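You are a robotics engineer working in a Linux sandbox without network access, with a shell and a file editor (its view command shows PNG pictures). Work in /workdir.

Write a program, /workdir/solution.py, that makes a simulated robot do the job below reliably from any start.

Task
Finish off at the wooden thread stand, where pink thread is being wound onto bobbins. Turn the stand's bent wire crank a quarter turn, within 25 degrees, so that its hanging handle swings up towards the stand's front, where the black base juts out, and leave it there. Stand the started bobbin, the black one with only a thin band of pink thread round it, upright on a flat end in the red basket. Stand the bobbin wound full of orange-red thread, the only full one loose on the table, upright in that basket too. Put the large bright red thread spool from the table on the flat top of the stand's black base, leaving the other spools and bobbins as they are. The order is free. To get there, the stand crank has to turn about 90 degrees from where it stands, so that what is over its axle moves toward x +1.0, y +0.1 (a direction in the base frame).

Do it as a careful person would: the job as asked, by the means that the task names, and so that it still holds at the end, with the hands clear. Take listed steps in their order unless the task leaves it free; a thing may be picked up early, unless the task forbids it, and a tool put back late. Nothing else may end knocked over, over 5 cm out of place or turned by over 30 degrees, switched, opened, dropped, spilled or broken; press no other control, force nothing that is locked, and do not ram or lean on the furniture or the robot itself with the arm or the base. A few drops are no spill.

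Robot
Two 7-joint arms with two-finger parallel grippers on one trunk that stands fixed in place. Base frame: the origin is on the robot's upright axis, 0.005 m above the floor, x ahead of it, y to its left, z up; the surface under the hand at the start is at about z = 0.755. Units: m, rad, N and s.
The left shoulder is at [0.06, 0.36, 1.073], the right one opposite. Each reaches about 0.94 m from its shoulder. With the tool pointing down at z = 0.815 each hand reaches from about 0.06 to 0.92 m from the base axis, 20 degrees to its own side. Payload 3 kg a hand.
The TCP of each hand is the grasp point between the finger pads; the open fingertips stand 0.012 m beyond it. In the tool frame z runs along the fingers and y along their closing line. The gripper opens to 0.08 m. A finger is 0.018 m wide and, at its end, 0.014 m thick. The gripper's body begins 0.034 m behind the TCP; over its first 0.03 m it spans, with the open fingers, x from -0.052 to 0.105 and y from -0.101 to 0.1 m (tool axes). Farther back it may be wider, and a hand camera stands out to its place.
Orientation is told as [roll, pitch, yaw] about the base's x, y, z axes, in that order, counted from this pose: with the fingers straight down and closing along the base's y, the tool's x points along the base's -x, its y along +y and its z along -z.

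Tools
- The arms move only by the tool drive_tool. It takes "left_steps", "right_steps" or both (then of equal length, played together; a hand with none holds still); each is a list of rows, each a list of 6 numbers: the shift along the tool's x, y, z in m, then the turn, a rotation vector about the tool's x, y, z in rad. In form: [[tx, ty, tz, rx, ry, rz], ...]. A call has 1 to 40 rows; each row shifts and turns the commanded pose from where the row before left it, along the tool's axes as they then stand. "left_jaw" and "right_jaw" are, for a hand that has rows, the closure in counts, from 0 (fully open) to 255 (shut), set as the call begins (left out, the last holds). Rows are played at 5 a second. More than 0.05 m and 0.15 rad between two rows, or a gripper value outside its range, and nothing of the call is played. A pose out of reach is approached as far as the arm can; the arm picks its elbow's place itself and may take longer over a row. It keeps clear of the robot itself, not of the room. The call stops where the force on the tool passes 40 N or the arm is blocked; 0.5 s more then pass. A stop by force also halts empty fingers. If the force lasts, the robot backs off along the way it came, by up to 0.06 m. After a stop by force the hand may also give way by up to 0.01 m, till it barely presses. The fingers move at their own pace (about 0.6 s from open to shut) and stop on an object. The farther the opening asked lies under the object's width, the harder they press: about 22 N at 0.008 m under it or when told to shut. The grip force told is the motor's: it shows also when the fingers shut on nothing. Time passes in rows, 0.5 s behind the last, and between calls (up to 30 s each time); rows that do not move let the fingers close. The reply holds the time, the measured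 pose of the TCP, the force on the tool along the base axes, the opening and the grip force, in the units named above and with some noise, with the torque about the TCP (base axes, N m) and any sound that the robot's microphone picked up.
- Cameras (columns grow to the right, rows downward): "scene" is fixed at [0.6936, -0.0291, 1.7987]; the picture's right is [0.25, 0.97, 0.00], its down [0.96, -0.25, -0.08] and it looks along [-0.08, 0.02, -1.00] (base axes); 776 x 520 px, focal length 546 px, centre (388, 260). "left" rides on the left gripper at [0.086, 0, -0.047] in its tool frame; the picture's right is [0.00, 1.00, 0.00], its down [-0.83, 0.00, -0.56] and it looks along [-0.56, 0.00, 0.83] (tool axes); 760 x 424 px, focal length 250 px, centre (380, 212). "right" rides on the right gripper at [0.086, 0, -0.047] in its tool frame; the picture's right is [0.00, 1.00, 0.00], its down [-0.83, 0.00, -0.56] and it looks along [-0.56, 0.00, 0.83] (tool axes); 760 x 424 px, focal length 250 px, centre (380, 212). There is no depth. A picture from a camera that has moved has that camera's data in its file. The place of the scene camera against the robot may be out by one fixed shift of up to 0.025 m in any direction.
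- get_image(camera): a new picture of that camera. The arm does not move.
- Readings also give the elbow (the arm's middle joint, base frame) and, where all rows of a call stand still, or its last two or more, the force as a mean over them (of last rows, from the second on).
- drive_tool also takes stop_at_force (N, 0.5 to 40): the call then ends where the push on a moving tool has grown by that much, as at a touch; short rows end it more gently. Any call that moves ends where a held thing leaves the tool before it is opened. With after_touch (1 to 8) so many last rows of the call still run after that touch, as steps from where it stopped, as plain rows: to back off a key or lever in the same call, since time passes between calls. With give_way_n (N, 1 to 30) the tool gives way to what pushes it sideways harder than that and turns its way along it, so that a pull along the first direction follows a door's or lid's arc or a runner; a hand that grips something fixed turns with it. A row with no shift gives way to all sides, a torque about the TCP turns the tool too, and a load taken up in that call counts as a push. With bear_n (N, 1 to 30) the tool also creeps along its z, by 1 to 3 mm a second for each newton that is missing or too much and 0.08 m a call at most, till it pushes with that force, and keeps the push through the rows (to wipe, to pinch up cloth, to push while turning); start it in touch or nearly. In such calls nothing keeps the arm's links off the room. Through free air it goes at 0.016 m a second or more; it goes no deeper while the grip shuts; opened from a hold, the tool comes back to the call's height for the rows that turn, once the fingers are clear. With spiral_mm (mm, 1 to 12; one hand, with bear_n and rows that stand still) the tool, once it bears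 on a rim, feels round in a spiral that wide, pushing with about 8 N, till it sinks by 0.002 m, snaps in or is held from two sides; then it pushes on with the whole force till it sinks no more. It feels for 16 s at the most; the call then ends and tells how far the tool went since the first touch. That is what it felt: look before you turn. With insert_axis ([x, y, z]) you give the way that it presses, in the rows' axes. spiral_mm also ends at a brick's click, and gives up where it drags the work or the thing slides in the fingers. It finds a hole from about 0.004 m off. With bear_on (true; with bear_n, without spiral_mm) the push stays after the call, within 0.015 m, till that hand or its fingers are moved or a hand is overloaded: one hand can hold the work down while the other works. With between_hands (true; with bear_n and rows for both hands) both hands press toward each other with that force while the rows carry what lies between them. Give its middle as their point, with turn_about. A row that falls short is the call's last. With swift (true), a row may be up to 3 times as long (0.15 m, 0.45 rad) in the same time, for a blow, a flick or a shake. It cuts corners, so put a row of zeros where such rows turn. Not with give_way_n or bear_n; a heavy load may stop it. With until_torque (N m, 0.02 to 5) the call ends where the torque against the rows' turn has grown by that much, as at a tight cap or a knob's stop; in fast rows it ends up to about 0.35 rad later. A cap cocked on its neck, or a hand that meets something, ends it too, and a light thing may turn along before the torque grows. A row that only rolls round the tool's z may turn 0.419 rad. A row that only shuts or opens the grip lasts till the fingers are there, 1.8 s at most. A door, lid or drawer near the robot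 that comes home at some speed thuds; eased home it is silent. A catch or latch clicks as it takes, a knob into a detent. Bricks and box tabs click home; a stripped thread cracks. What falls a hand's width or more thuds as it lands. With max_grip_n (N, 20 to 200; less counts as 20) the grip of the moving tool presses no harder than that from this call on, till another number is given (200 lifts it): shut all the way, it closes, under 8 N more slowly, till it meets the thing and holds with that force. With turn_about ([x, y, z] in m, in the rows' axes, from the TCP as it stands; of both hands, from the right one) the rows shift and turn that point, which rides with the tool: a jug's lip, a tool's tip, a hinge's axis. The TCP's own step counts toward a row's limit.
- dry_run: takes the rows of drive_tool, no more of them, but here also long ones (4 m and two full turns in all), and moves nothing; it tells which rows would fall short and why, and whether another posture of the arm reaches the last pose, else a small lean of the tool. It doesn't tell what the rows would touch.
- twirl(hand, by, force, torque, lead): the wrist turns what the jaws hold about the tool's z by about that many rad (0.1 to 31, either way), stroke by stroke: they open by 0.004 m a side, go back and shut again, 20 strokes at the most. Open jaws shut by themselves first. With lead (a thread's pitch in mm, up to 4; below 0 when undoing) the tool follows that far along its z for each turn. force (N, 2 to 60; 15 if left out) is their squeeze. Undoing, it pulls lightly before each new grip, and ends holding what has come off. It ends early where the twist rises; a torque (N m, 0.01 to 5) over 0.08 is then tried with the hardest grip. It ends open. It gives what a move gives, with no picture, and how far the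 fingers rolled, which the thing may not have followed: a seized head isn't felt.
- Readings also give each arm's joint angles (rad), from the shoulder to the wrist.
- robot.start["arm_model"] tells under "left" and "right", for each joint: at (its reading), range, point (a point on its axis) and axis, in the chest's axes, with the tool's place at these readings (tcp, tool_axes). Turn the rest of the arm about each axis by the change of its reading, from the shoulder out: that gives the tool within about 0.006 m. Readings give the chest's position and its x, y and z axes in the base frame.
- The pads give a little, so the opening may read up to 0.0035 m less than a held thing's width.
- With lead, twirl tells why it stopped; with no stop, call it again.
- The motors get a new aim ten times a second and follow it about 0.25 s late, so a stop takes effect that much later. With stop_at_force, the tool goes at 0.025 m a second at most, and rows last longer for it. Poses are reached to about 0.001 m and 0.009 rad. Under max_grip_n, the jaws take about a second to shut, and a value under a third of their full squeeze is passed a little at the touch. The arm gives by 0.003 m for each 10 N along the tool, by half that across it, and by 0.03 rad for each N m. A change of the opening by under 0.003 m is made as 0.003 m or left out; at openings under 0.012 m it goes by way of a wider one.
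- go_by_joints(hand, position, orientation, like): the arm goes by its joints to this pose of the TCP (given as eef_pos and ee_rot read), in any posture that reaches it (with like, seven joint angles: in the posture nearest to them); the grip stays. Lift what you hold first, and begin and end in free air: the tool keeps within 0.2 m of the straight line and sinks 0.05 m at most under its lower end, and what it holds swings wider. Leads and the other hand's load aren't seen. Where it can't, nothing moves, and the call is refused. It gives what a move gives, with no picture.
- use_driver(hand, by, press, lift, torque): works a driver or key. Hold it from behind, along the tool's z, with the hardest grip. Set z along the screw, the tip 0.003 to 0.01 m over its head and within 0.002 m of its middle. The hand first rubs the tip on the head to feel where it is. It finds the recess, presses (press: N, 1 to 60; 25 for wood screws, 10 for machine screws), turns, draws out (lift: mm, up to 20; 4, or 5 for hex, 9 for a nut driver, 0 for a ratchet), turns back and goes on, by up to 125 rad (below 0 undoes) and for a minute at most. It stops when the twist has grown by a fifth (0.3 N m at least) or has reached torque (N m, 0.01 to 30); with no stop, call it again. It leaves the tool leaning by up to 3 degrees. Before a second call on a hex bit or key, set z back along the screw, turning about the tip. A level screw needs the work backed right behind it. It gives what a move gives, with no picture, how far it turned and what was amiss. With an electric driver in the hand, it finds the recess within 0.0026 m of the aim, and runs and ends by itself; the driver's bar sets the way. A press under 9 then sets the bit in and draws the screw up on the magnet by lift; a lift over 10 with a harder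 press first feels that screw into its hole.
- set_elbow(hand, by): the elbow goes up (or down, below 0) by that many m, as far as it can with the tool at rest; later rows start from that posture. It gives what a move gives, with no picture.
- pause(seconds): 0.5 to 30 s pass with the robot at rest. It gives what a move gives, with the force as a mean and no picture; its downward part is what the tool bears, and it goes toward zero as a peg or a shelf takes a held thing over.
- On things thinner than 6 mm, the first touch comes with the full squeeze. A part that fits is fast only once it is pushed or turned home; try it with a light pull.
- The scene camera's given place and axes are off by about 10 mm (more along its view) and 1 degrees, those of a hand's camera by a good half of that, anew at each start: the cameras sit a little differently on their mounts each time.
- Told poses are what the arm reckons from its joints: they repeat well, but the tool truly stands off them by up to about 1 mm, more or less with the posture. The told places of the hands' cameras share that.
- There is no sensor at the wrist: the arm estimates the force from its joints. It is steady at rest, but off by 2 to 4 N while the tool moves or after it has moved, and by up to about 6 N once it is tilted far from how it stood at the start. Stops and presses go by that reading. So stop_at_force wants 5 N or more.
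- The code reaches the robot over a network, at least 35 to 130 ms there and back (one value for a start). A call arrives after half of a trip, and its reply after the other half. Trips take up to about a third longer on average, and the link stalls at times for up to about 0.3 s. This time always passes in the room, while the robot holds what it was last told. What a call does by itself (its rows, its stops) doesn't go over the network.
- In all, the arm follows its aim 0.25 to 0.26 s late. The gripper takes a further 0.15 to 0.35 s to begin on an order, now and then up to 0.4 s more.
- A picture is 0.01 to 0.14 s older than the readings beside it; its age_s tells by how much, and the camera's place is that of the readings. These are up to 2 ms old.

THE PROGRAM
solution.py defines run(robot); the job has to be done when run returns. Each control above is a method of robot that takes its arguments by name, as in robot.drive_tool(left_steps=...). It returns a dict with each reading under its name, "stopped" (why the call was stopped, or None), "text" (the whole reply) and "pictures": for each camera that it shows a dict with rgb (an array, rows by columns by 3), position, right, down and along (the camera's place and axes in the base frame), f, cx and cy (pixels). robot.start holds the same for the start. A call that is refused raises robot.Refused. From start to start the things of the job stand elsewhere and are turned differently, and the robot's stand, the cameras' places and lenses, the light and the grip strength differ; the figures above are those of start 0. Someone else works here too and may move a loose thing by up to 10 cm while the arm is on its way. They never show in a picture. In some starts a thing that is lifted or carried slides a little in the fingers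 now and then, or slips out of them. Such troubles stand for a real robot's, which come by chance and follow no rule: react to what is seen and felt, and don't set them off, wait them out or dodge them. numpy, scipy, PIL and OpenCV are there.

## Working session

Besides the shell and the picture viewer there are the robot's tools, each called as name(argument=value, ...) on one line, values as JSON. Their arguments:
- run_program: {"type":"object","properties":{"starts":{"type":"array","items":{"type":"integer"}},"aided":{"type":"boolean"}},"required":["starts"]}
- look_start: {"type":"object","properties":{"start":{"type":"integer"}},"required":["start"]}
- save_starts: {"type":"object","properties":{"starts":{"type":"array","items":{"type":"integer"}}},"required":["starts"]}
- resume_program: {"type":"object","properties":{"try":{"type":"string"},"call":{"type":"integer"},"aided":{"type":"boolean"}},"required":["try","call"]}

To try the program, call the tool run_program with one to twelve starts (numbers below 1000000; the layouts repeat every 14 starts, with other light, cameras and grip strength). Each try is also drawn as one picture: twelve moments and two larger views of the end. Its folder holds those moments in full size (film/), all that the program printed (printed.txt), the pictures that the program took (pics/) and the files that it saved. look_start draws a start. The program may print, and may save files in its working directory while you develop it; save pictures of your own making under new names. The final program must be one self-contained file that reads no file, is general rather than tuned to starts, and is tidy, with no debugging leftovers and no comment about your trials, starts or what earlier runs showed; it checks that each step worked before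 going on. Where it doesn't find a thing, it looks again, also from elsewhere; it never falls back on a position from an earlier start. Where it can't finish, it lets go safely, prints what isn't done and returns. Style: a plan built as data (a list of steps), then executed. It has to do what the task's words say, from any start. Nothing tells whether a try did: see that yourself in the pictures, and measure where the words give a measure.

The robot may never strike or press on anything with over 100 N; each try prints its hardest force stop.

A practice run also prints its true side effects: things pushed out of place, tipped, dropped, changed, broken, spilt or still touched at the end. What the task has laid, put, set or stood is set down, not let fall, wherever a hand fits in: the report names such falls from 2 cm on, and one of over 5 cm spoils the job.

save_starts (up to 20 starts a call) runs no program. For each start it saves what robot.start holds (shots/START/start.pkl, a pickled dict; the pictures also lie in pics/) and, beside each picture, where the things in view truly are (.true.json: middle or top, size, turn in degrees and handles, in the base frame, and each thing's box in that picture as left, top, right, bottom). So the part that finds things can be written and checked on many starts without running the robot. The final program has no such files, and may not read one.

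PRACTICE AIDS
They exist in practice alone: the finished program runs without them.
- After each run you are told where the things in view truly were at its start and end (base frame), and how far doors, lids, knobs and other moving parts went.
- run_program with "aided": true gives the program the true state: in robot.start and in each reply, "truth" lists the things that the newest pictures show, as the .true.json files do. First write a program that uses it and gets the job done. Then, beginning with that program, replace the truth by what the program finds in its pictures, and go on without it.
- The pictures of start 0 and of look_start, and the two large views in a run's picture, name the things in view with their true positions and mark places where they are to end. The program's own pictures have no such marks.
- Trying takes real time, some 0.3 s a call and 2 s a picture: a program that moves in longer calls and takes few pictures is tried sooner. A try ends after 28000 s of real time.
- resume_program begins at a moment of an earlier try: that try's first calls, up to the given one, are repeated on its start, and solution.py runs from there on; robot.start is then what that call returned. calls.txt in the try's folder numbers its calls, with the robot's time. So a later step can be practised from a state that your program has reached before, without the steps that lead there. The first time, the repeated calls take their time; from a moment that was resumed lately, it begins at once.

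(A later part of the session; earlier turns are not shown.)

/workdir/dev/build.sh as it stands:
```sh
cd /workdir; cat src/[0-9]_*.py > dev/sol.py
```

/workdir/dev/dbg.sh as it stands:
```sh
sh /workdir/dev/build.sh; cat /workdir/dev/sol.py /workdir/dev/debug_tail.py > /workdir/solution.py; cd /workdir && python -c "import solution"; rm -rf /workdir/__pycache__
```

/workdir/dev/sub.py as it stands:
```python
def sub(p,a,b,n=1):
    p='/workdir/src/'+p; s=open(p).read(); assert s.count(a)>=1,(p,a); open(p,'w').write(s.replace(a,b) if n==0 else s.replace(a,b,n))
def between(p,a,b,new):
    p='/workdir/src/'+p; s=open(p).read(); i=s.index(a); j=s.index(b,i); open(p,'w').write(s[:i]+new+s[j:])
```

```bash
cd /workdir; cat src/6_room.py src/7_arm.py
```

```text
# ---------------------------------------------------------------- free room

CELL = 0.002
TICKS = np.arange(-0.2, 0.2, CELL)


def cells(frame, z):
    """The points of a square map around a frame's origin, at the height z."""
    return frame.world(grid(TICKS, TICKS, [z - frame.origin[2]])).reshape(len(TICKS), len(TICKS), 3)


def seen_from_above(views, feature, frame, z, blur):
    return ndimage.gaussian_filter(agreed(views, feature, cells(frame, z)), blur / CELL)


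def without_specks(mask, radius):
    return cv2.morphologyEx(mask.astype(np.uint8), cv2.MORPH_OPEN, disc(radius / CELL)) > 0


@dataclass
class Clutter:
    """A map of the cells that low things take up, with the heights of the ground and of those things."""
    frame: Frame
    taken: np.ndarray
    ground: float
    height: float

    @cached_property
    def gaps(self):
        return (ndimage.distance_transform_edt(~self.taken) - 0.5) * CELL

    def gap(self, points):
        """Level distance to the nearest thing."""
        return sample(self.gaps, (self.frame.local(points)[..., 1::-1] - TICKS[0]) / CELL, outside=0.05)

    def distance(self, points):
        above = points[..., 2] - self.ground
        return np.minimum(np.maximum(self.gap(points), above - self.height), above + 0.004)

    def without(self, thing, margin=0.01):
        offsets = (cells(self.frame, thing.centre[2]) - thing.centre) @ thing.axes
        own = ((np.linalg.norm(offsets[..., :2], axis=-1) < thing.radius + margin)
               & (np.abs(offsets[..., 2]) < thing.length / 2 + margin))
        return replace(self, taken=self.taken & ~own)


def table_clutter(views, place, table):
    """Every cell counts as taken unless some view looks past it at the bare table."""
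    frame = Frame(np.array([*place[:2], table]), 0.0)
    points = cells(frame, table + 0.012)
    bare = np.any([view.sees(points) & (view.bulk_at(points) == 0) for view in views], axis=0)
    return Clutter(frame, without_specks(~bare, 0.002), table, 0.04)


def basket_clutter(views, basket):
    """The floor is a pale, reddish lattice; the tops of the bobbins on it are neutral."""
    lidded = seen_from_above(views, "red_excess", basket, basket.floor + 0.028, 0.003) < 0.045
    lattice = ((seen_from_above(views, "brightness", basket, basket.floor, 0.002) > 0.42)
               & (seen_from_above(views, "red_excess", basket, basket.floor, 0.003) > 0.045))
    inside = basket.beyond_rim(cells(basket, basket.floor)) < -0.02
    taken = without_specks(lidded & ~lattice & inside, 0.005).astype(np.uint8)
    return Clutter(basket, cv2.morphologyEx(taken, cv2.MORPH_CLOSE, disc(0.01 / CELL)) > 0, basket.floor, 0.032)


def basket_shading(views, basket):
    """Two maps, of which one or the other rises where a bobbin comes onto the floor."""
    paleness, darkness = (seen_from_above(views, feature, basket, basket.floor + 0.018, 0.008)
                          for feature in ("paleness", "darkness"))
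    return np.array([-paleness, darkness])


def added_bobbins(views, basket, first_shading):
    """The bobbins that have come onto the basket's floor since it was first seen."""
    points = cells(basket, basket.floor + 0.018)
    change = (basket_shading(views, basket) - first_shading).max(axis=0) * (basket.beyond_rim(points) < -0.025)
    things = [recognise_around(views, place, basket.floor, BOBBIN, 0.004) for place in points[peaks(change, 0.17)]]
    return [thing for thing in things if thing.support > 0.55]


def on_base(points, stand):
    return box_distance(stand.local(points)[..., :2], *Stand.FLAT_TOP) < 0


def spool_on_base(views, stand):
    points = cells(stand, stand.base_top + 0.02)
    red = seen_from_above(views, "red_excess", stand, stand.base_top + 0.02, 0.014) * on_base(points, stand)
    thing = recognise_around(views, points.reshape(-1, 3)[red.argmax()], stand.base_top, SPOOL, 0.01)
    return thing if name_of(thing, views) else None


def base_clutter(views, stand):
    """The base is black; the small spools on it are bright or coloured in every view, unlike its glints."""
    level = stand.base_top + 0.009
    on_top = on_base(cells(stand, level), stand)
    taken = on_top.copy()
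    for view in views:
        brightness, tint = (seen_from_above([view], feature, stand, level, 0.001) for feature in ("brightness", "tint"))
        taken &= ((brightness > 1.6 * np.median(brightness[on_top])) | (tint > 0.2)
                  | ~view.sees(cells(stand, level)))
    return Clutter(stand, without_specks(taken, 0.004), stand.base_top, 0.02)


def hand_points(opening):
    """Points on the skin of a hand and its wrist, in the tool's axes."""
    finger = np.vstack([grid((-0.009, 0.009), (0, 0.014), (0.012, -0.004)), grid((-0.011, 0.011), [0.024], [-0.024])])
    finger[:, 1] += opening / 2
    wrist = [np.column_stack([RING[::4].real * radius, RING[::4].imag * radius, np.full(8, z)])
             for radius, z in ((0.045, -0.108), (0.05, -0.15), (0.055, -0.2))]
    return np.vstack([finger, finger * [1, -1, 1],
                      grid((-0.018, 0.018), np.linspace(-0.083, 0.083, 15), [-0.034]),
                      grid((-0.019, 0.019), np.linspace(-0.1, 0.1, 15), [-0.046]),
                      grid((-0.026, 0.026), np.linspace(-0.1, 0.1, 7), (-0.075, -0.104)),
                      grid((0.069, 0.081, 0.093, 0.104), (-0.013, 0.013), (-0.05, -0.081)),
                      grid((0.035, 0.052), (-0.013, 0.013), [-0.08]),
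                      grid((-0.052, -0.04, -0.03), (-0.016, 0.016), (-0.042, -0.077)), *wrist])


# ---------------------------------------------------------------- the arms

@dataclass(frozen=True)
class Pose:
    position: np.ndarray
    attitude: tuple

    @classmethod
    def of_camera(cls, position, attitude):
        return cls(position - tool_axes(attitude) @ CAMERA_IN_TOOL, attitude)

    @cached_property
    def axes(self):
        return tool_axes(self.attitude)

    def shifted(self, shift):
        return Pose(self.position + shift, self.attitude)

    def raised(self, by):
        return self.shifted(by * UP)

    def backed(self, by):
        return self.shifted(-by * self.axes[:, 2])

    def world(self, points):
        return self.position + points @ self.axes.T


class Linkage:
    """An arm's joints, to foresee the posture that rows lead to: the arm turns its joints as little as it can."""
    # How far the elbow may swing out beyond the shoulder, since a wall may stand close by.
    OVERHANG = 0.045

    def __init__(self, model, outward):
        self.model, self.outward = {key: np.array(value) for key, value in model.items()}, outward

    def posed(self, joints):
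        """The TCP, the tool's axes, and each joint's point and axis."""
        turn, shift, points, axes = np.eye(3), np.zeros(3), [], []
        for point, axis, angle in zip(self.model["point"], unit(self.model["axis"]), joints - self.model["at"]):
            points.append(turn @ point + shift)
            axes.append(turn @ axis)
            own = cv2.Rodrigues(axes[-1] * angle)[0]
            turn, shift = own @ turn, own @ (shift - points[-1]) + points[-1]
        return turn @ self.model["tcp"] + shift, turn @ self.model["tool_axes"].T, np.array(points), np.array(axes)

    def follows(self, joints, rows):
        """Whether the rows keep every joint off its stops and the elbow in."""
        aim, aim_axes, _, _ = self.posed(joints)
        for half_row in np.repeat(rows, 2, axis=0) / 2:
            aim, aim_axes = aim + aim_axes @ half_row[:3], aim_axes @ cv2.Rodrigues(half_row[3:])[0]
            tcp, tool, points, axes = self.posed(joints)
            lag = np.concatenate([aim - tcp, cv2.Rodrigues(aim_axes @ tool.T)[0][:, 0]])
            joints = joints + np.linalg.pinv(np.hstack([np.cross(axes, tcp - points), axes]).T) @ lag
            at_stop = np.any((joints[:, None] - self.model["range"]) * [1, -1] < 0.02)
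            if at_stop or (self.outward * (points[:5, 1] - points[0, 1])).max() > self.OVERHANG:
                return False
        return True


class Arm:
    # A pose in free air, and the joint angles that reach it with the elbow straight up.
    NEUTRAL_POSE = (0.60, -0.18, 1.08, 0, 0, 0)
    NEUTRAL_JOINTS = [0.32, 0.06, 0.0, 1.97, 0.0, 1.11, 0.32]

    def __init__(self, robot, side):
        self.robot, self.side = robot, side
        self.outward = 1 if side == "left" else -1
        self.shoulder = np.array([0.06, 0.36 * self.outward, 1.073])
        self.linkage = Linkage(robot.start["arm_model"][side], self.outward)
        self.mount_error = None
        self.held_width = None
        self.last_way = np.zeros(3)
        self.read(robot.start)

    def read(self, reply):
        roll, pitch, yaw = np.degrees(reply[f"{self.side}_ee_rot"])
        self.pose = Pose(np.array(reply[f"{self.side}_eef_pos"]), (roll, pitch, self.unwound(yaw)))
        self.opening = reply[f"{self.side}_width"]
        self.joints = np.array(reply[f"{self.side}_joint angles"])

    def unwound(self, yaw):
        """The same direction, counted from the middle of the wrist's range."""
        middle = -50 * self.outward
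        return middle + wrapped(yaw - middle)

    def usable_yaws(self, yaws):
        """Those that the wrist can turn to, the straightest first."""
        return sorted((yaw for yaw in map(self.unwound, yaws) if abs(yaw + 50 * self.outward) < 150), key=abs)

    def mirrored(self, right_pose):
        x, y, z, roll, pitch, yaw = right_pose
        return Pose(np.array([x, -y * self.outward, z]), (-roll * self.outward, pitch, -yaw * self.outward))

    def rows(self, poses, stride, swing):
        """Rows through the poses, none longer than stride nor turning by more than swing."""
        rows, last = [], self.pose
        for pose in poses:
            count = 1 + int(max(np.linalg.norm(pose.position - last.position) / stride,
                                np.abs(np.subtract(pose.attitude, last.attitude)).sum() / swing))
            for step in map(Pose, line(last.position, pose.position, count + 1)[1:],
                            line(last.attitude, pose.attitude, count + 1)[1:]):
                turn = Rotation.from_matrix(last.axes.T @ step.axes).as_rotvec()
                rows.append([*((step.position - last.position) @ last.axes).tolist(), *turn.tolist()])
                last = step
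        return rows

    @property
    def twisted(self):
        return abs(self.joints[2]) > 0.3

    def moves_easily(self, *poses):
        return self.linkage.follows(self.joints, self.rows(poses, 0.04, 8))

    def reaches(self, *poses):
        return self.moves_easily(*poses) and f"{self.side} hand would fall short" not in self.robot.dry_run(
            **{f"{self.side}_steps": self.rows(poses, 0.3, 45)})

    def drive(self, rows, **options):
        """Plays the rows and tells whether something stopped them. Losing a held thing is trouble."""
        for first in range(0, len(rows), 40):
            reply = self.robot.drive_tool(**{f"{self.side}_steps": rows[first:first + 40]}, **options)
            before = self.pose.position
            self.read(reply)
            self.last_way = unit(self.pose.position - before)
            if self.held_width and (self.opening < 0.6 * self.held_width or "left the tool" in str(reply["stopped"])):
                self.held_width = None
                raise Slip("it slipped out of the fingers")
            if reply["stopped"]:
                return True
        return False

    def move(self, *poses, stride=0.04, leeway=0.006, **options):
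        stopped = self.drive(self.rows(poses, stride, 8), **options)
        if stopped or np.linalg.norm(self.pose.position - poses[-1].position) > leeway:
            raise Trouble(f"the {self.side} arm was held up")

    def feel(self, pose, stride, force, sure_within=0.0):
        """Moves till the pose or a touch. Short of the last stretch, a touch has to be felt twice to count."""
        for _ in range(6):
            before = self.pose.position
            touched = self.drive(self.rows([pose], stride, 8), stop_at_force=force)
            if (not touched or np.linalg.norm(self.pose.position - before) < 0.003
                    or np.linalg.norm(self.pose.position - pose.position) < sure_within):
                return

    def go_neutral(self):
        """Brings back the elbow, which creeps sideways in the course of many moves."""
        position = self.mirrored(self.NEUTRAL_POSE).position.tolist()
        self.read(self.robot.go_by_joints(hand=self.side, position=position, orientation=[0.0, 0.0, 0.0],
                                          like=self.NEUTRAL_JOINTS))

    def open_to(self, opening):
        self.held_width = None
        counts = int(round(255 * np.clip(1 - opening / FULL_OPENING, 0, 1)))
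        if abs(self.opening - opening) > 0.002:
            self.drive([[0.0] * 6], **{f"{self.side}_jaw": counts})

    def close_on(self, width, tolerance):
        self.drive([[0.0] * 6], **{f"{self.side}_jaw": 255}, max_grip_n=GRIP_FORCE)
        if abs(self.opening - width) > tolerance:
            self.open_to(width + 0.016)
            raise Trouble("the fingers did not close on it")
        self.held_width = self.opening

    def look(self):
        picture = self.robot.get_image(camera=self.side)["pictures"][self.side]
        view = View(picture, (self.pose.position, self.pose.axes, self.opening))
        if self.mount_error is not None:
            view.mount(self.mount_error)
        return view
```

```bash
cd /workdir; head -c 28000 src/8_job.py
```

```text
# ---------------------------------------------------------------- the job

# Poses of the right hand, as (x, y, z, roll, pitch, yaw); the left hand takes their mirror images.
SURVEY_POSES = [(0.55, -0.25, 1.10, 0, 0, 0), (0.62, -0.28, 1.05, 0, -15, 35), (0.66, -0.24, 1.05, 20, -10, 10),
                (0.70, -0.16, 1.06, 0, 12, 0), (0.68, -0.14, 1.04, 0, -35, 0), (0.62, -0.08, 1.05, -20, -15, -5),
                (0.66, -0.04, 1.05, 0, -10, -35), (0.46, -0.08, 1.03, 0, 15, 0)]
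SEARCH_POSES = [(0.44, -0.28, 1.0, 0, 35, 0), (0.56, -0.26, 1.03, 0, 15, 0), (0.66, -0.12, 1.03, 0, 15, 0),
                (0.56, -0.02, 1.03, 0, 15, 0), (0.42, -0.06, 1.0, 0, 35, 0)]
REST_POSES = {"left": (0.50, -0.52, 1.20, 0, 0, 0), "right": (0.58, -0.31, 1.26, 0, 0, 0)}
ROUGH_TABLE_HEIGHT = 0.755
OPEN_MIDDLE = np.array([0.51, 0.0, 0.0])

TRAVEL_HEIGHT = 0.135
HOVER = 0.045
RELEASE_PLAY = 0.009
LEAST_ROOM = 0.002
BOBBIN_PITCH = 14
SPOOL_PITCH = -20
THREAD_SLACK = 0.04
CRANK_GRIP_RADIUS = 0.058
CRANK_OPENING = 0.024
WIRE_THICKNESS = 0.005


def level_distance(a, b):
    return np.linalg.norm((a - b)[..., :2], axis=-1)


@dataclass(frozen=True)
class Hold:
    """A way to take a thing.

    The hand has one of the tilts (roll, pitch), and one of the turns from a lying thing's heading. The depth is
    a share of the full one, the play is how much wider than the thing the fingers open, and the tipping is the
    change of pitch before setting it down.
    """
    tilts: tuple
    turns: tuple = (0, 180)
    depth: float = 1.0
    play: float = 0.016
    least_room: float = LEAST_ROOM
    tipping: float = 0.0

    def opening(self, thing):
        return 2 * thing.radius + self.play if self.depth else 0.0

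    def poses(self, thing, arm):
        standing = thing.heading is None
        rise = thing.height / 2 + FINGERTIP - self.depth * (0.017 if standing else thing.radius + 0.01)
        yaws = arm.usable_yaws(np.arange(0, 360, 15) if standing else np.add(thing.heading, self.turns))
        return [Pose(thing.centre + rise * UP, (*tilt, yaw)) for tilt in self.tilts for yaw in yaws]

    def awkwardness(self, pose):
        roll, pitch, yaw = np.abs(np.subtract(pose.attitude, (*self.tilts[0], 0)))
        return (5 * roll + 2 * pitch + yaw) * 1e-5 + (1 - self.depth) * 0.005


ANY_TILT = tuple(itertools.product((0, -8, 8, -16, 16, -24, 24), (14, 0, 30, 45, -20)))
FOR_BASKET = Hold(((0, BOBBIN_PITCH),))
FOR_BASE = Hold(((0, SPOOL_PITCH),))
UPRIGHTING = Hold(((0, 50),), turns=(0,), tipping=-77)
TILTED = Hold(ANY_TILT)
BY_FINGERTIPS = Hold(ANY_TILT, depth=0.75, play=0.009, least_room=0.0)
BY_THE_ENDS = Hold(ANY_TILT, turns=(90, 270), depth=0.42, play=0.006, least_room=0.0)
ON_TOP = Hold(tuple(itertools.product((0, -8, 8), (0, 8, 16))), turns=tuple(range(0, 360, 45)), depth=0.0)


@dataclass
class Load:
    """A held thing, with the pose from which it was taken."""
    name: str
    thing: Thing
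    arm: Arm
    grasp: Pose
    width: float

    def carried(self, points, pose):
        return pose.world((points - self.grasp.position) @ self.grasp.axes)

    def pose_for(self, place, attitude):
        """The pose at which the thing rests on the place."""
        pose = Pose(np.zeros(3), attitude)
        lowest = self.carried(self.thing.outline(), pose)[:, 2].min()
        return pose.shifted(place - [*self.carried(self.thing.centre, pose)[:2], lowest])


class Job:
    def __init__(self, robot):
        self.robot = robot
        self.arms = [Arm(robot, "left"), Arm(robot, "right")]
        self.table = ROUGH_TABLE_HEIGHT
        self.basket = self.stand = self.crank_goal = self.basket_views = self.first_shading = self.load = None
        self.surveys = 0
        self.crank_turned = False
        self.last_seen, self.feet, self.set_down_at = {}, {}, {}

    # ---- getting about

    def arms_by_nearness(self, place):
        return sorted(self.arms, key=lambda arm: level_distance(arm.shoulder, place))

    def route(self, arm, pose):
        """Up, across and down, so that the hand and its load pass over all that is on the table."""
        height = self.table + TRAVEL_HEIGHT
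        ends = [end.raised(max(height - end.position[2], 0)) for end in (arm.pose, pose)]
        return [*ends, pose]

    def rise(self, arm):
        if arm.pose.position[2] < self.table + TRAVEL_HEIGHT - 0.01:
            arm.move(self.route(arm, arm.pose)[0], stride=0.02, leeway=0.03)

    def straighten(self, arm):
        self.rise(arm)
        arm.go_neutral()

    def go(self, arm, pose, **options):
        if not arm.moves_easily(*self.route(arm, pose)):
            self.straighten(arm)
        arm.move(*self.route(arm, pose), **options)

    def rest(self, arm):
        pose = arm.mirrored(REST_POSES[arm.side])
        if np.linalg.norm(arm.pose.position - pose.position) > 0.03:
            self.go(arm, pose, leeway=0.03)

    def clear_way_for(self, arm):
        for other in self.arms:
            if other is not arm:
                self.rest(other)

    def travel(self, arm, pose, **options):
        self.clear_way_for(arm)
        self.go(arm, pose, **options)

    def photograph(self, arm, poses):
        self.clear_way_for(arm)
        if not self.load:
            arm.open_to(FULL_OPENING)
            if arm.twisted:
                self.straighten(arm)
        views = []
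        for pose in poses:
            self.go(arm, pose, leeway=0.2)
            views.append(arm.look())
        return views

    def clearance(self, points, clutter):
        return np.min([solid.distance(points) for solid in (self.basket, self.stand, clutter)], axis=0)

    def first_reachable(self, arm, paths):
        """The first list of poses that the arm can go through, if need be after straightening it."""
        self.clear_way_for(arm)
        for straightened in (False, True) if paths else ():
            if straightened:
                self.straighten(arm)
            for path in paths:
                if arm.reaches(*self.route(arm, path[0]), *path[1:]):
                    return path
        return None

    # ---- looking

    def survey(self):
        shift = self.surveys * np.array([-0.015, 0.01, 0.005])
        self.surveys += 1
        views = {}
        for arm in self.arms:
            views[arm.side] = self.photograph(arm, [arm.mirrored(pose).shifted(shift) for pose in SURVEY_POSES])
            arm.mount_error = calibrate(views[arm.side])
        both = views["left"] + views["right"]
        self.basket = find_basket(views["right"], self.table)
        self.table = self.basket.origin[2]
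        self.stand, _ = find_stand(views["right"], self.basket).refitted(both, (0.003, 0.002))
        self.crank_goal = self.stand.swing + 90
        self.sight(both, np.array([0.55, 0.0]), 0.45)

    def is_surveyed(self):
        return self.stand is not None

    def sight(self, views, place, radius):
        """The job's things that the views show on the table around a place, by name."""
        found = {}
        for lump in lumps(views, self.table, place[:2] - radius, place[:2] + radius):
            if self.basket.beyond_rim(lump) > -0.008 and self.stand.distance(lump) > 0.008:
                thing = recognise(views, lump, self.table)
                name = name_of(thing, [view for view in views if view.bulk_at(thing.centre[None])[0] < 0.03])
                if name and (name not in found or thing.support > found[name].support):
                    found[name] = thing
        self.last_seen.update({name: thing.centre for name, thing in found.items()})
        return found

    def inspect_table(self, place, arm=None):
        x, y = np.clip(place[0] - 0.04, 0.34, self.stand.origin[0] - 0.27), place[1]
        arm = arm if arm and level_distance(arm.shoulder, place) < 0.8 else self.arms_by_nearness(place)[0]
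        return self.photograph(arm, [
            Pose.of_camera(np.array([x, np.clip(y + side, -0.3, 0.36), self.table + 0.225]), (0, 25, 0))
            for side in (0.14, -0.14)])

    def inspect_basket(self):
        """The arm that serves the basket and its views into it, good till a hand next touches something."""
        for _ in range(4):
            known, arm = self.basket, self.arms_by_nearness(self.basket.origin)[0]
            if self.basket_views:
                return arm, self.basket_views
            views = self.photograph(arm, [Pose.of_camera(known.world(offset), (0, BOBBIN_PITCH, known.yaw))
                                          for offset in ((-0.15, 0.05, 0.27), (-0.15, -0.05, 0.27), (-0.12, 0, 0.22))])
            self.basket = find_basket(views, self.table, known)
            if level_distance(self.basket.origin, known.origin) < 0.02:
                self.basket_views = views
                if self.first_shading is None:
                    self.first_shading = basket_shading(views, self.basket)
        raise Trouble("the basket keeps moving")

    def inspect_base(self):
        arm = self.arms_by_nearness(self.stand.origin)[0]
        return arm, self.photograph(arm, [
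            Pose.of_camera(self.stand.world(offset), (0, -15, self.stand.yaw - 10 * arm.outward))
            for offset in ((-0.24, 0.06 * arm.outward, 0.10), (-0.23, -0.02 * arm.outward, 0.05))])

    def inspect_crank(self):
        elbow = Frame(self.stand.world(Stand.ELBOW), self.stand.yaw)
        arm = self.arms_by_nearness(elbow.origin)[0]
        views = self.photograph(arm, [Pose.of_camera(elbow.world(offset), (0, pitch, elbow.yaw + yaw))
                                      for offset, pitch, yaw in (((-0.23, 0.07, -0.04), -50, -10),
                                                                 ((-0.22, -0.03, 0.08), -30, 10),
                                                                 ((-0.22, -0.09, -0.05), -55, 20))])
        stand, support = self.stand.swung(views, -45, 180)[0].refitted(views, (0.004, 0.002, 0.002), firmness=10)
        if support < 0.6:
            raise Trouble("the crank is not clearly seen")
        self.stand = stand
        return arm

    def seek_nearby(self, name, arm):
        for _ in range(3):
            if name not in self.last_seen:
                break
            place = self.last_seen.pop(name)
            views = self.inspect_table(place, arm)
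            thing = self.sight(views, place, 0.2).get(name)
            if thing and level_distance(thing.centre, place) < 0.05:
                return thing, table_clutter(views, thing.centre, self.table).without(thing)
        return None

    def seek_at_goal(self, name, _):
        """Looks in the basket or on the base, for a thing that has fallen there or has fallen over."""
        if name == LARGE_SPOOL:
            _, views = self.inspect_base()
            thing = spool_on_base(views, self.stand)
            return thing and (thing, base_clutter(views, self.stand).without(thing))
        _, views = self.inspect_basket()
        other = self.set_down_at.get(WOUND_BOBBIN if name == STARTED_BOBBIN else STARTED_BOBBIN)
        for thing in added_bobbins(views, self.basket, self.first_shading):
            if name_of(thing, views) in (name, None) and (
                    other is None or level_distance(self.basket.world(other), thing.centre) > 0.015):
                return thing, basket_clutter(views, self.basket).without(thing, 0.006)
        return None

    def seek_all_over(self, name, arm):
        views = [view for looker in self.arms
                 for view in self.photograph(looker, [looker.mirrored(pose) for pose in SEARCH_POSES])]
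        self.sight(views, np.array([0.55, 0.0]), 0.45)
        return self.seek_nearby(name, arm)

    def locate(self, name, arm):
        """The thing as it is now, and what stands around it. If it has toppled, it heads away from its foot."""
        for seek in (self.seek_nearby, self.seek_at_goal, self.seek_all_over):
            if found := seek(name, arm):
                thing, clutter = found
                if thing.heading is not None and (self.feet.get(name, thing.centre) - thing.centre) @ thing.axis > 0:
                    thing.heading += 180
                return thing, clutter
        raise Trouble(f"the {name} is nowhere in sight")

    # ---- taking up and setting down

    def best_grasp(self, arm, thing, holds, clutter):
        """The hold and pose within reach that leave the most room; low and straight ones are preferred."""
        ranked = []
        for hold in holds:
            skin = hand_points(hold.opening(thing))
            for pose in hold.poses(thing, arm):
                room = self.clearance(pose.world(skin), clutter).min()
                if room > hold.least_room:
                    ranked.append((min(room, 0.012) - hold.awkwardness(pose), hold, pose))
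        ranked.sort(key=lambda option: -option[0])
        path = self.first_reachable(arm, [[pose] for _, _, pose in ranked[:120]])
        return next(((hold, pose) for _, hold, pose in ranked if path and pose is path[0]), (None, None))

    def pick(self, arm, name, thing, hold, grasp):
        arm.open_to(hold.opening(thing))
        self.travel(arm, grasp.raised(HOVER))
        if self.basket.beyond_rim(thing.centre) > -0.02:
            seen = thing.refitted([arm.look()], thing.ground, rise=0.0003)
            turn = 0 if thing.heading is None else seen.heading - thing.heading
            if seen.support < 0.7 or level_distance(seen.centre, thing.centre) > 0.006 or abs(turn) > 10:
                raise Trouble(f"the {name} is no longer where it was")
            thing, grasp = seen, grasp.shifted((seen.centre - thing.centre) * [1, 1, 0])
        self.basket_views = None
        self.set_down_at.pop(name, None)
        arm.feel(grasp, 0.005, 8)
        if np.linalg.norm(arm.pose.position - grasp.position) > 0.0035:
            raise Trouble(f"something bars the way to the {name}")
        arm.close_on(2 * thing.radius - 0.001, 0.006)
        self.load = Load(name, thing, arm, grasp, arm.opening)
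        arm.move(grasp.raised(HOVER), stride=0.02)

    def room_for_load(self, places, attitudes, clutter):
        """For each place and attitude, the least gap that the load or the opened hand would leave."""
        load, rooms = self.load, []
        skin = hand_points(load.width + RELEASE_PLAY)
        core = load.thing.centre + np.outer([-0.012, 0, 0.012], load.thing.axis)
        for attitude in attitudes:
            pose = load.pose_for(np.zeros(3), attitude)
            own = clutter.gap(places[:, None] + load.carried(core, pose)).min(axis=1) - load.thing.radius
            free = own > 0
            hand = self.clearance(places[free, None] + pose.world(skin), clutter).min(axis=1)
            own[free] = np.minimum(own[free], hand)
            rooms.append(own)
        return np.column_stack(rooms)

    def best_place(self, arm, places, attitudes, rooms, merits):
        order = np.argsort(-merits, axis=None)
        order = order[rooms.flat[order] > LEAST_ROOM]
        picks = np.concatenate([order[:1], order[1::max(len(order) // 24, 1)]])
        path = self.first_reachable(arm, [[self.load.pose_for(places[row], attitudes[column])]
                                          for row, column in zip(*np.unravel_index(picks, merits.shape))])
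        if path is None:
            raise Trouble(f"there is no room within reach for the {self.load.name}")
        return path[0]

    def set_down(self, arm, pose):
        """Lowers the load till it touches, lets go and rises. Returns where it was left."""
        self.travel(arm, pose.raised(0.036), stride=0.03)
        arm.feel(pose.raised(0.018), 0.005, 8)
        if arm.pose.position[2] > pose.position[2] + 0.022:
            raise Trouble(f"something is under the {self.load.name}")
        arm.feel(pose.raised(-0.005), 0.0015, 6, sure_within=0.009)
        load, self.load = self.load, None
        place = self.last_seen[load.name] = load.carried(load.thing.centre, arm.pose)
        self.feet[load.name] = load.carried(load.thing.centre - load.thing.length * load.thing.axis, arm.pose)
        arm.open_to(load.width + RELEASE_PLAY)
        arm.move(pose.raised(0.07), stride=0.015)
        return place

    def coax(self, arm, name, thing, pose):
        """Draws a cornered thing a little towards open ground, with the shut fingertips on its top."""
        goal = self.basket.world([-0.06, 0, 0]) if self.basket.beyond_rim(thing.centre) < -0.02 else OPEN_MIDDLE
        arm.open_to(0.0)
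        self.travel(arm, pose.raised(0.012))
        self.basket_views = None
        self.set_down_at.pop(name, None)
        arm.feel(pose.raised(-0.004), 0.0015, 6, sure_within=0.007)
        pressed = arm.pose.raised(-0.001)
        arm.move(pressed, pressed.shifted(0.03 * unit((goal - thing.centre) * [1, 1, 0])), stride=0.004)
        self.rise(arm)

    def park(self, arm, hold, open_table):
        """Sets the load down in the open middle of the table, where both hands can take it in any hold."""
        places = grid(np.arange(-0.04, 0.05, 0.01), np.arange(-0.12, 0.13, 0.01), [self.table]) + OPEN_MIDDLE
        roll, pitch, _ = self.load.grasp.attitude
        outwards = np.degrees(np.arctan2(*(OPEN_MIDDLE - arm.shoulder)[1::-1]))
        attitudes = [(roll, pitch + hold.tipping, outwards if self.load.thing.form is BOBBIN else 0)]
        rooms = self.room_for_load(places, attitudes, open_table)
        merits = np.minimum(rooms, 0.005) + np.minimum(open_table.gap(places), 0.12)[:, None] / 10
        self.set_down(arm, self.best_place(arm, places, attitudes, rooms, merits))

    def rearrange(self, name, thing, clutter):
        """Brings a thing that is hemmed in, out of reach or on its side one step nearer to being handy."""
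        choices = [[TILTED, BY_FINGERTIPS], [ON_TOP]]
        if thing.toppled:
            choices = [[UPRIGHTING], [TILTED, BY_FINGERTIPS, BY_THE_ENDS], [ON_TOP]]
        for holds, arm in itertools.product(choices, self.arms_by_nearness(thing.centre)):
            hold, pose = self.best_grasp(arm, thing, holds, clutter)
            if hold is ON_TOP:
                return self.coax(arm, name, thing, pose)
            if hold:
                open_table = table_clutter(self.inspect_table(OPEN_MIDDLE, arm), OPEN_MIDDLE, self.table)
                self.pick(arm, name, thing, hold, pose)
                return self.park(arm, hold, open_table.without(thing))
        raise Trouble(f"the hands can't get at the {name}")

    def fetch(self, name, hold, inspect_goal):
        """Looks at the goal, then takes the thing up in the hold that the goal calls for. Returns the arm and views."""
        for _ in range(5):
            arm, views = inspect_goal()
            thing, clutter = self.locate(name, arm)
            _, grasp = self.best_grasp(arm, thing, [] if thing.toppled else [hold], clutter)
            if grasp:
                self.pick(arm, name, thing, hold, grasp)
                return arm, views
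            self.rearrange(name, thing, clutter)
        raise Trouble(f"the {name} won't come to stand handily")

    def recover(self):
        """Puts back what is still held or notes where it fell, and lifts the hands."""
        load = self.load
        if load and load.arm.held_width:
            with contextlib.suppress(Slip):
                self.set_down(load.arm, load.grasp)
        if self.load:
            place = self.last_seen[load.name] = load.carried(load.thing.centre, load.arm.pose)
            self.feet[load.name] = place - 0.03 * load.arm.last_way
            self.load = None
        for arm in self.arms:
            self.rise(arm)

    # ---- the steps

    def spot_in_basket(self, arm, views):
        """The roomiest spot, chosen so that one as good remains if the other bobbin is still to come."""
        places = self.basket.world(grid(np.arange(-0.104, 0.06, 0.002), np.arange(-0.03, 0.031, 0.003), [0.004]))
        attitudes = [(0, BOBBIN_PITCH, self.basket.yaw + turn) for turn in np.arange(-42, 43, 7)]
        rooms = self.room_for_load(places, attitudes, basket_clutter(views, self.basket).without(self.load.thing))
        merits = rooms.copy()
        if not {WOUND_BOBBIN, STARTED_BOBBIN} & set(self.set_down_at):
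            depths = self.basket.local(places)[:, 0]
            gaps = level_distance(places[:, None], places) - 2 * self.load.thing.radius - 0.002
            second = np.where(depths < depths[:, None], np.minimum(gaps, rooms.max(axis=1)), -1).max(axis=1)
            merits = np.minimum(rooms, second[:, None]) + rooms / 10
        return self.best_place(arm, places, attitudes, rooms, merits)

    def draw_slack(self, arm, pose):
        """Draws off more thread than the bobbin needs at the pose, so that the crank can't tug at it."""
        length = np.linalg.norm(pose.position - self.stand.origin) + THREAD_SLACK
        y, z = self.stand.local(pose.position)[1], TRAVEL_HEIGHT - Stand.AXLE_HEIGHT
        self.travel(arm, Pose(self.stand.world([-np.sqrt(length ** 2 - y ** 2 - z ** 2), y, z]), pose.attitude),
                    stride=0.03)

    def stand_in_basket(self, name):
        arm, views = self.fetch(name, FOR_BASKET, self.inspect_basket)
        for _ in range(3):
            pose = self.spot_in_basket(arm, views)
            if name == STARTED_BOBBIN:
                self.draw_slack(arm, pose)
            self.travel(arm, self.route(arm, pose)[1], stride=0.03)
            basket, support = self.basket.refitted([arm.look()], (0.006, 0.003), firmness=50)
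            if support > 0.6 and level_distance(basket.origin, self.basket.origin) < 0.003:
                self.set_down_at[name] = self.basket.local(self.set_down(arm, pose))
                return
            self.basket_views = None
            _, views = self.inspect_basket()
        raise Trouble("the basket won't stay put")

    def stands_in_basket(self, name):
        if name not in self.set_down_at:
            return False
        _, views = self.inspect_basket()
        thing = recognise(views, self.basket.world(self.set_down_at[name]), self.basket.floor, [BOBBIN])
        return thing.heading is None and thing.support > 0.7

    def put_on_base(self, name):
        arm, views = self.fetch(name, FOR_BASE, self.inspect_base)
        places = self.stand.world(grid(np.arange(-0.098, -0.05, 0.002), np.arange(-0.05, 0.051, 0.002),
                                       [Stand.BASE_TOP]))
        attitudes = [(0, SPOOL_PITCH, self.stand.yaw + turn) for turn in np.arange(-15, 16, 5)]
        rooms = self.room_for_load(places, attitudes, base_clutter(views, self.stand).without(self.load.thing))
        merits = rooms + 0.1 * self.stand.local(places)[:, :1]
        self.set_down_at[name] = self.set_down(arm, self.best_place(arm, places, attitudes, rooms, merits))

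    def lies_on_base(self, name):
        if name not in self.set_down_at:
            return False
        spool = spool_on_base(self.inspect_base()[1], self.stand)
        return spool is not None and box_distance(self.stand.local(spool.centre)[:2], *Stand.FLAT_TOP) < -0.008

    def turn_crank(self):
        arm = self.inspect_crank()
        swings = np.linspace(self.stand.swing, self.crank_goal + 2, 19)
        arcs = [[Pose(self.stand.on_crank(CRANK_GRIP_RADIUS, swing=swing),
                      (0, np.interp(swing, (12, 102), (steepest, -27)), self.stand.yaw)) for swing in swings]
                for steepest in (-57, -62, -52, -67)]
        path = self.first_reachable(arm, [[arc[0].backed(0.09), *arc] for arc in arcs])
        if path is None:
            raise Trouble("the crank is out of reach")
        approach, *arc = path
        arm.open_to(CRANK_OPENING)
        self.travel(arm, approach)
        self.basket_views = None
        try:
            arm.feel(arc[0], 0.005, 10)
            if np.linalg.norm(arm.pose.position - arc[0].position) > 0.004:
                raise Trouble("something bars the way to the crank")
            arm.close_on(WIRE_THICKNESS, 0.0025)
            self.crank_turned = True
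            arm.move(*arc[1:])
        finally:
            arm.open_to(CRANK_OPENING)
            arm.move(arm.pose.backed(0.07), stride=0.015)

    def crank_is_up(self):
        if not self.crank_turned:
            return False
        self.inspect_crank()
        return abs(self.stand.swing - self.crank_goal) < 12


@dataclass(frozen=True)
class Step:
    aim: str
    action: callable
    check: callable
    arguments: tuple = ()


SURVEY = Step("find the basket and the stand", Job.survey, Job.is_surveyed)
PLAN = [
    Step("stand the wound bobbin in the basket", Job.stand_in_basket, Job.stands_in_basket, (WOUND_BOBBIN,)),
    Step("stand the started bobbin in the basket", Job.stand_in_basket, Job.stands_in_basket, (STARTED_BOBBIN,)),
    Step("put the large spool on the stand's base", Job.put_on_base, Job.lies_on_base, (LARGE_SPOOL,)),
    Step("turn the crank a quarter turn", Job.turn_crank, Job.crank_is_up),
]


def carry_out(job, step, attempts):
    """Acts till the step's check holds, and tells whether it does."""
    for attempts_left in range(attempts, -1, -1):
        try:
            if step.check(job, *step.arguments):
                return True
            if attempts_left:
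                step.action(job, *step.arguments)
        except (Trouble, job.robot.Refused) as trouble:
            print(f"While trying to {step.aim}: {trouble}.")
            with contextlib.suppress(Trouble, job.robot.Refused):
                job.recover()
    return False


def run(robot):
    job = Job(robot)
    undone = PLAN
    if carry_out(job, SURVEY, attempts=3):
        for step in PLAN:
            carry_out(job, step, attempts=8)
        undone = [step for step in PLAN if not carry_out(job, step, attempts=3)]
    for arm in job.arms:
        with contextlib.suppress(Trouble, robot.Refused):
            job.rest(arm)
    for step in undone:
        print(f"Not done: {step.aim}.")
```

```bash
cd /workdir; tail -c +28001 src/8_job.py; cat dev/debug_tail.py
```

```text
# ================================================================ tracing (development only)
import pickle, time as _time, functools, traceback
np.set_printoptions(suppress=True, precision=4, linewidth=200)
_LOG = []; _JOINTS = []; _STATE = {'t': 0, 'tag': '', 'calls': 0}
def _short(x):
    if isinstance(x, Pose): return f"P({np.round(x.position,4)},{np.round(x.attitude,1)})"
    if isinstance(x, Thing): return f"T({'B' if x.form is BOBBIN else 'S'},{np.round(x.centre,4)},{x.heading if x.heading is None else round(x.heading)},s{x.scale:.3f},sup{x.support:.2f})"
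    if isinstance(x, Arm): return x.side
    if isinstance(x, Hold): return [k for k, v in globals().items() if v is x][0]
    if isinstance(x, Stand): return f"Stand({np.round(x.origin,4)},{x.yaw:.1f},sw{x.swing:.1f})"
    if isinstance(x, Basket): return f"Basket({np.round(x.origin,4)},{x.yaw:.1f},{x.scale:.3f})"
    if isinstance(x, dict): return '{' + ','.join(f'{k}:{_short(v)}' for k, v in x.items()) + '}'
    if isinstance(x, (tuple, list)): return f'[{len(x)}]' if len(x) > 4 or (x and isinstance(x[0], View)) else '(' + ','.join(map(_short, x)) + ')'
    if isinstance(x, np.ndarray): return str(np.round(x, 4)) if x.size < 8 else f'a{x.shape}'
    if isinstance(x, (Clutter, Job, View)): return '.'
    if isinstance(x, (float, np.floating)): return f'{x:.4f}'
    return str(x)
def _say(*a): print(f"#{_STATE['calls']} t{_STATE['t']:.0f}", *a)
def _trace(owner, name, after=None):
    f = owner[name] if isinstance(owner, dict) else getattr(owner, name)
    @functools.wraps(f)
    def g(*a, **k):
        old = _STATE['tag']; _STATE['tag'] = old + '/' + name
        try: r = f(*a, **k)
        finally: _STATE['tag'] = old
        _say(name, *[_short(x) for x in a if _short(x) != '.'], '->', _short(r), after(a, r) if after else '')
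        return r
    if isinstance(owner, dict): owner[name] = g
    else: setattr(owner, name, g)
for _n in ['sight', 'best_grasp', 'pick', 'set_down', 'coax', 'locate']: _trace(Job, _n)
_trace(Job, 'best_place', lambda a, r: f"room {a[4].flat[a[5].argmax()]:.4f} merit {a[5].max():.4f}")
_trace(Job, 'inspect_crank', lambda a, r: _short(a[0].stand))
_trace(Job, 'seek_at_goal'); _trace(globals(), 'spool_on_base'); _trace(globals(), 'added_bobbins')
_trace(Arm, 'feel', lambda a, r: f"{(a[0].pose.position - a[1].position) * 1000}")
_trace(Arm, 'close_on', lambda a, r: a[0].opening)
for _n in ['calibrate', 'find_basket', 'find_stand']: _trace(globals(), _n)
def _quiet(owner, name, when):
    f = getattr(owner, name)
    def g(self, views, *a, **k):
        r = f(self, views, *a, **k)
        if when(views): _say('  fit', _STATE['tag'], _short(r))
        return r
    setattr(owner, name, g)
_quiet(Thing, 'refitted', lambda v: _STATE['tag'].endswith('pick') or _STATE['tag'] == '')
_quiet(Basket, 'refitted', lambda v: len(v) == 1)
_quiet(Stand, 'refitted', lambda v: 'find_stand' not in _STATE['tag'])
_name_of = name_of
def name_of(thing, views):
    r = _name_of(thing, views)
    if r or (thing.support > 0.9): _say('   name', _short(thing), _short(thing.band(views)), r)
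    return r
_look = Arm.look
def _logged_look(self):
    v = _look(self); _LOG.append((_STATE['calls'], _STATE['tag'], self.side, _STATE['picture'], v.tool, _STATE.get('truth'))); return v
Arm.look = _logged_look
class _Spy:
    def __init__(self, robot): self._r = robot
    def __getattr__(self, n):
        f = getattr(self._r, n)
        if n in ('start', 'Refused'): return f
        def g(**k):
            r = f(**k); _STATE['calls'] += 1; _STATE['t'] = r.get('time', _STATE['t'])
            if n == 'get_image': _STATE['picture'] = r['pictures'][k['camera']]; _STATE['truth'] = r.get('truth')
            if n in ('drive_tool', 'go_by_joints', 'set_elbow'):
                for side in ('left', 'right'):
                    if f'{side}_steps' in k or k.get('hand') == side:
                        _JOINTS.append((_STATE['calls'], _STATE['tag'], side, r[f'{side}_eef_pos'], np.degrees(r[f'{side}_ee_rot']).round(1).tolist(), r[f'{side}_joint angles'], r[f'{side}_elbow'], r[f'{side}_width'], r[f'{side}_force'], k.get(f'{side}_steps')))
            if _STATE['calls'] > 700: raise RuntimeError('too long')
            if r.get('stopped') and 'as much as was asked' not in r['stopped']: _say('STOPPED', r['stopped'])
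            if n == 'dry_run' and 'short' in r['text']: _say('dry', r['text'][:150])
            if 'sound' in str(r.get('text')) or 'hear' in str(r.get('text')): _say('SOUND', [l for l in r['text'].split('\n') if 'sound' in l or 'hear' in l])
            return r
        return g
_run = run; _Job_init = Job.__init__
def _init(self, robot): _Job_init(self, robot); _STATE['job'] = self
Job.__init__ = _init
def run(robot):
    import io, sys
    out = sys.stdout; sys.stdout = open('trace.txt', 'w')
    try: _run(_Spy(robot))
    except Exception: traceback.print_exc(file=sys.stdout)
    finally:
        _say('end'); sys.stdout.close(); sys.stdout = out
        print(''.join(l for l in open('trace.txt') if not l.startswith('#'))[:700])
        pickle.dump(_JOINTS, open('joints.pkl', 'wb'))
        del _LOG[230:]
        for e in _LOG: e[3]['rgb'] = cv2.imencode('.jpg', e[3]['rgb'], [cv2.IMWRITE_JPEG_QUALITY, 97, cv2.IMWRITE_JPEG_SAMPLING_FACTOR, 0x111111])[1]
        pickle.dump((_LOG, {a.side: a.mount_error for a in _STATE['job'].arms}), open('log.pkl', 'wb'))
```

```bash
cd /workdir/dev; python - <<E
from sub import *
sub('8_job.py','''        for _ in range(5):
            arm, views = inspect_goal()''','''        for _ in range(8):
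            arm, views = inspect_goal()''')
E
cd ..; sh dev/dbg.sh; ls runs | tail -20; df -h /workdir | tail -1
```

```text
006_start8
006_start9
007_start0
008_start1
008_start2
008_start3
008_start4
008_start5
008_start6
009_start1
009_start2
010_start2
011_start2
012_start2
013_start2
014_start2
015_start2
015_start3
016_start2
016_start3
/dev/vda        252G  2.1G   80G   3% /
```

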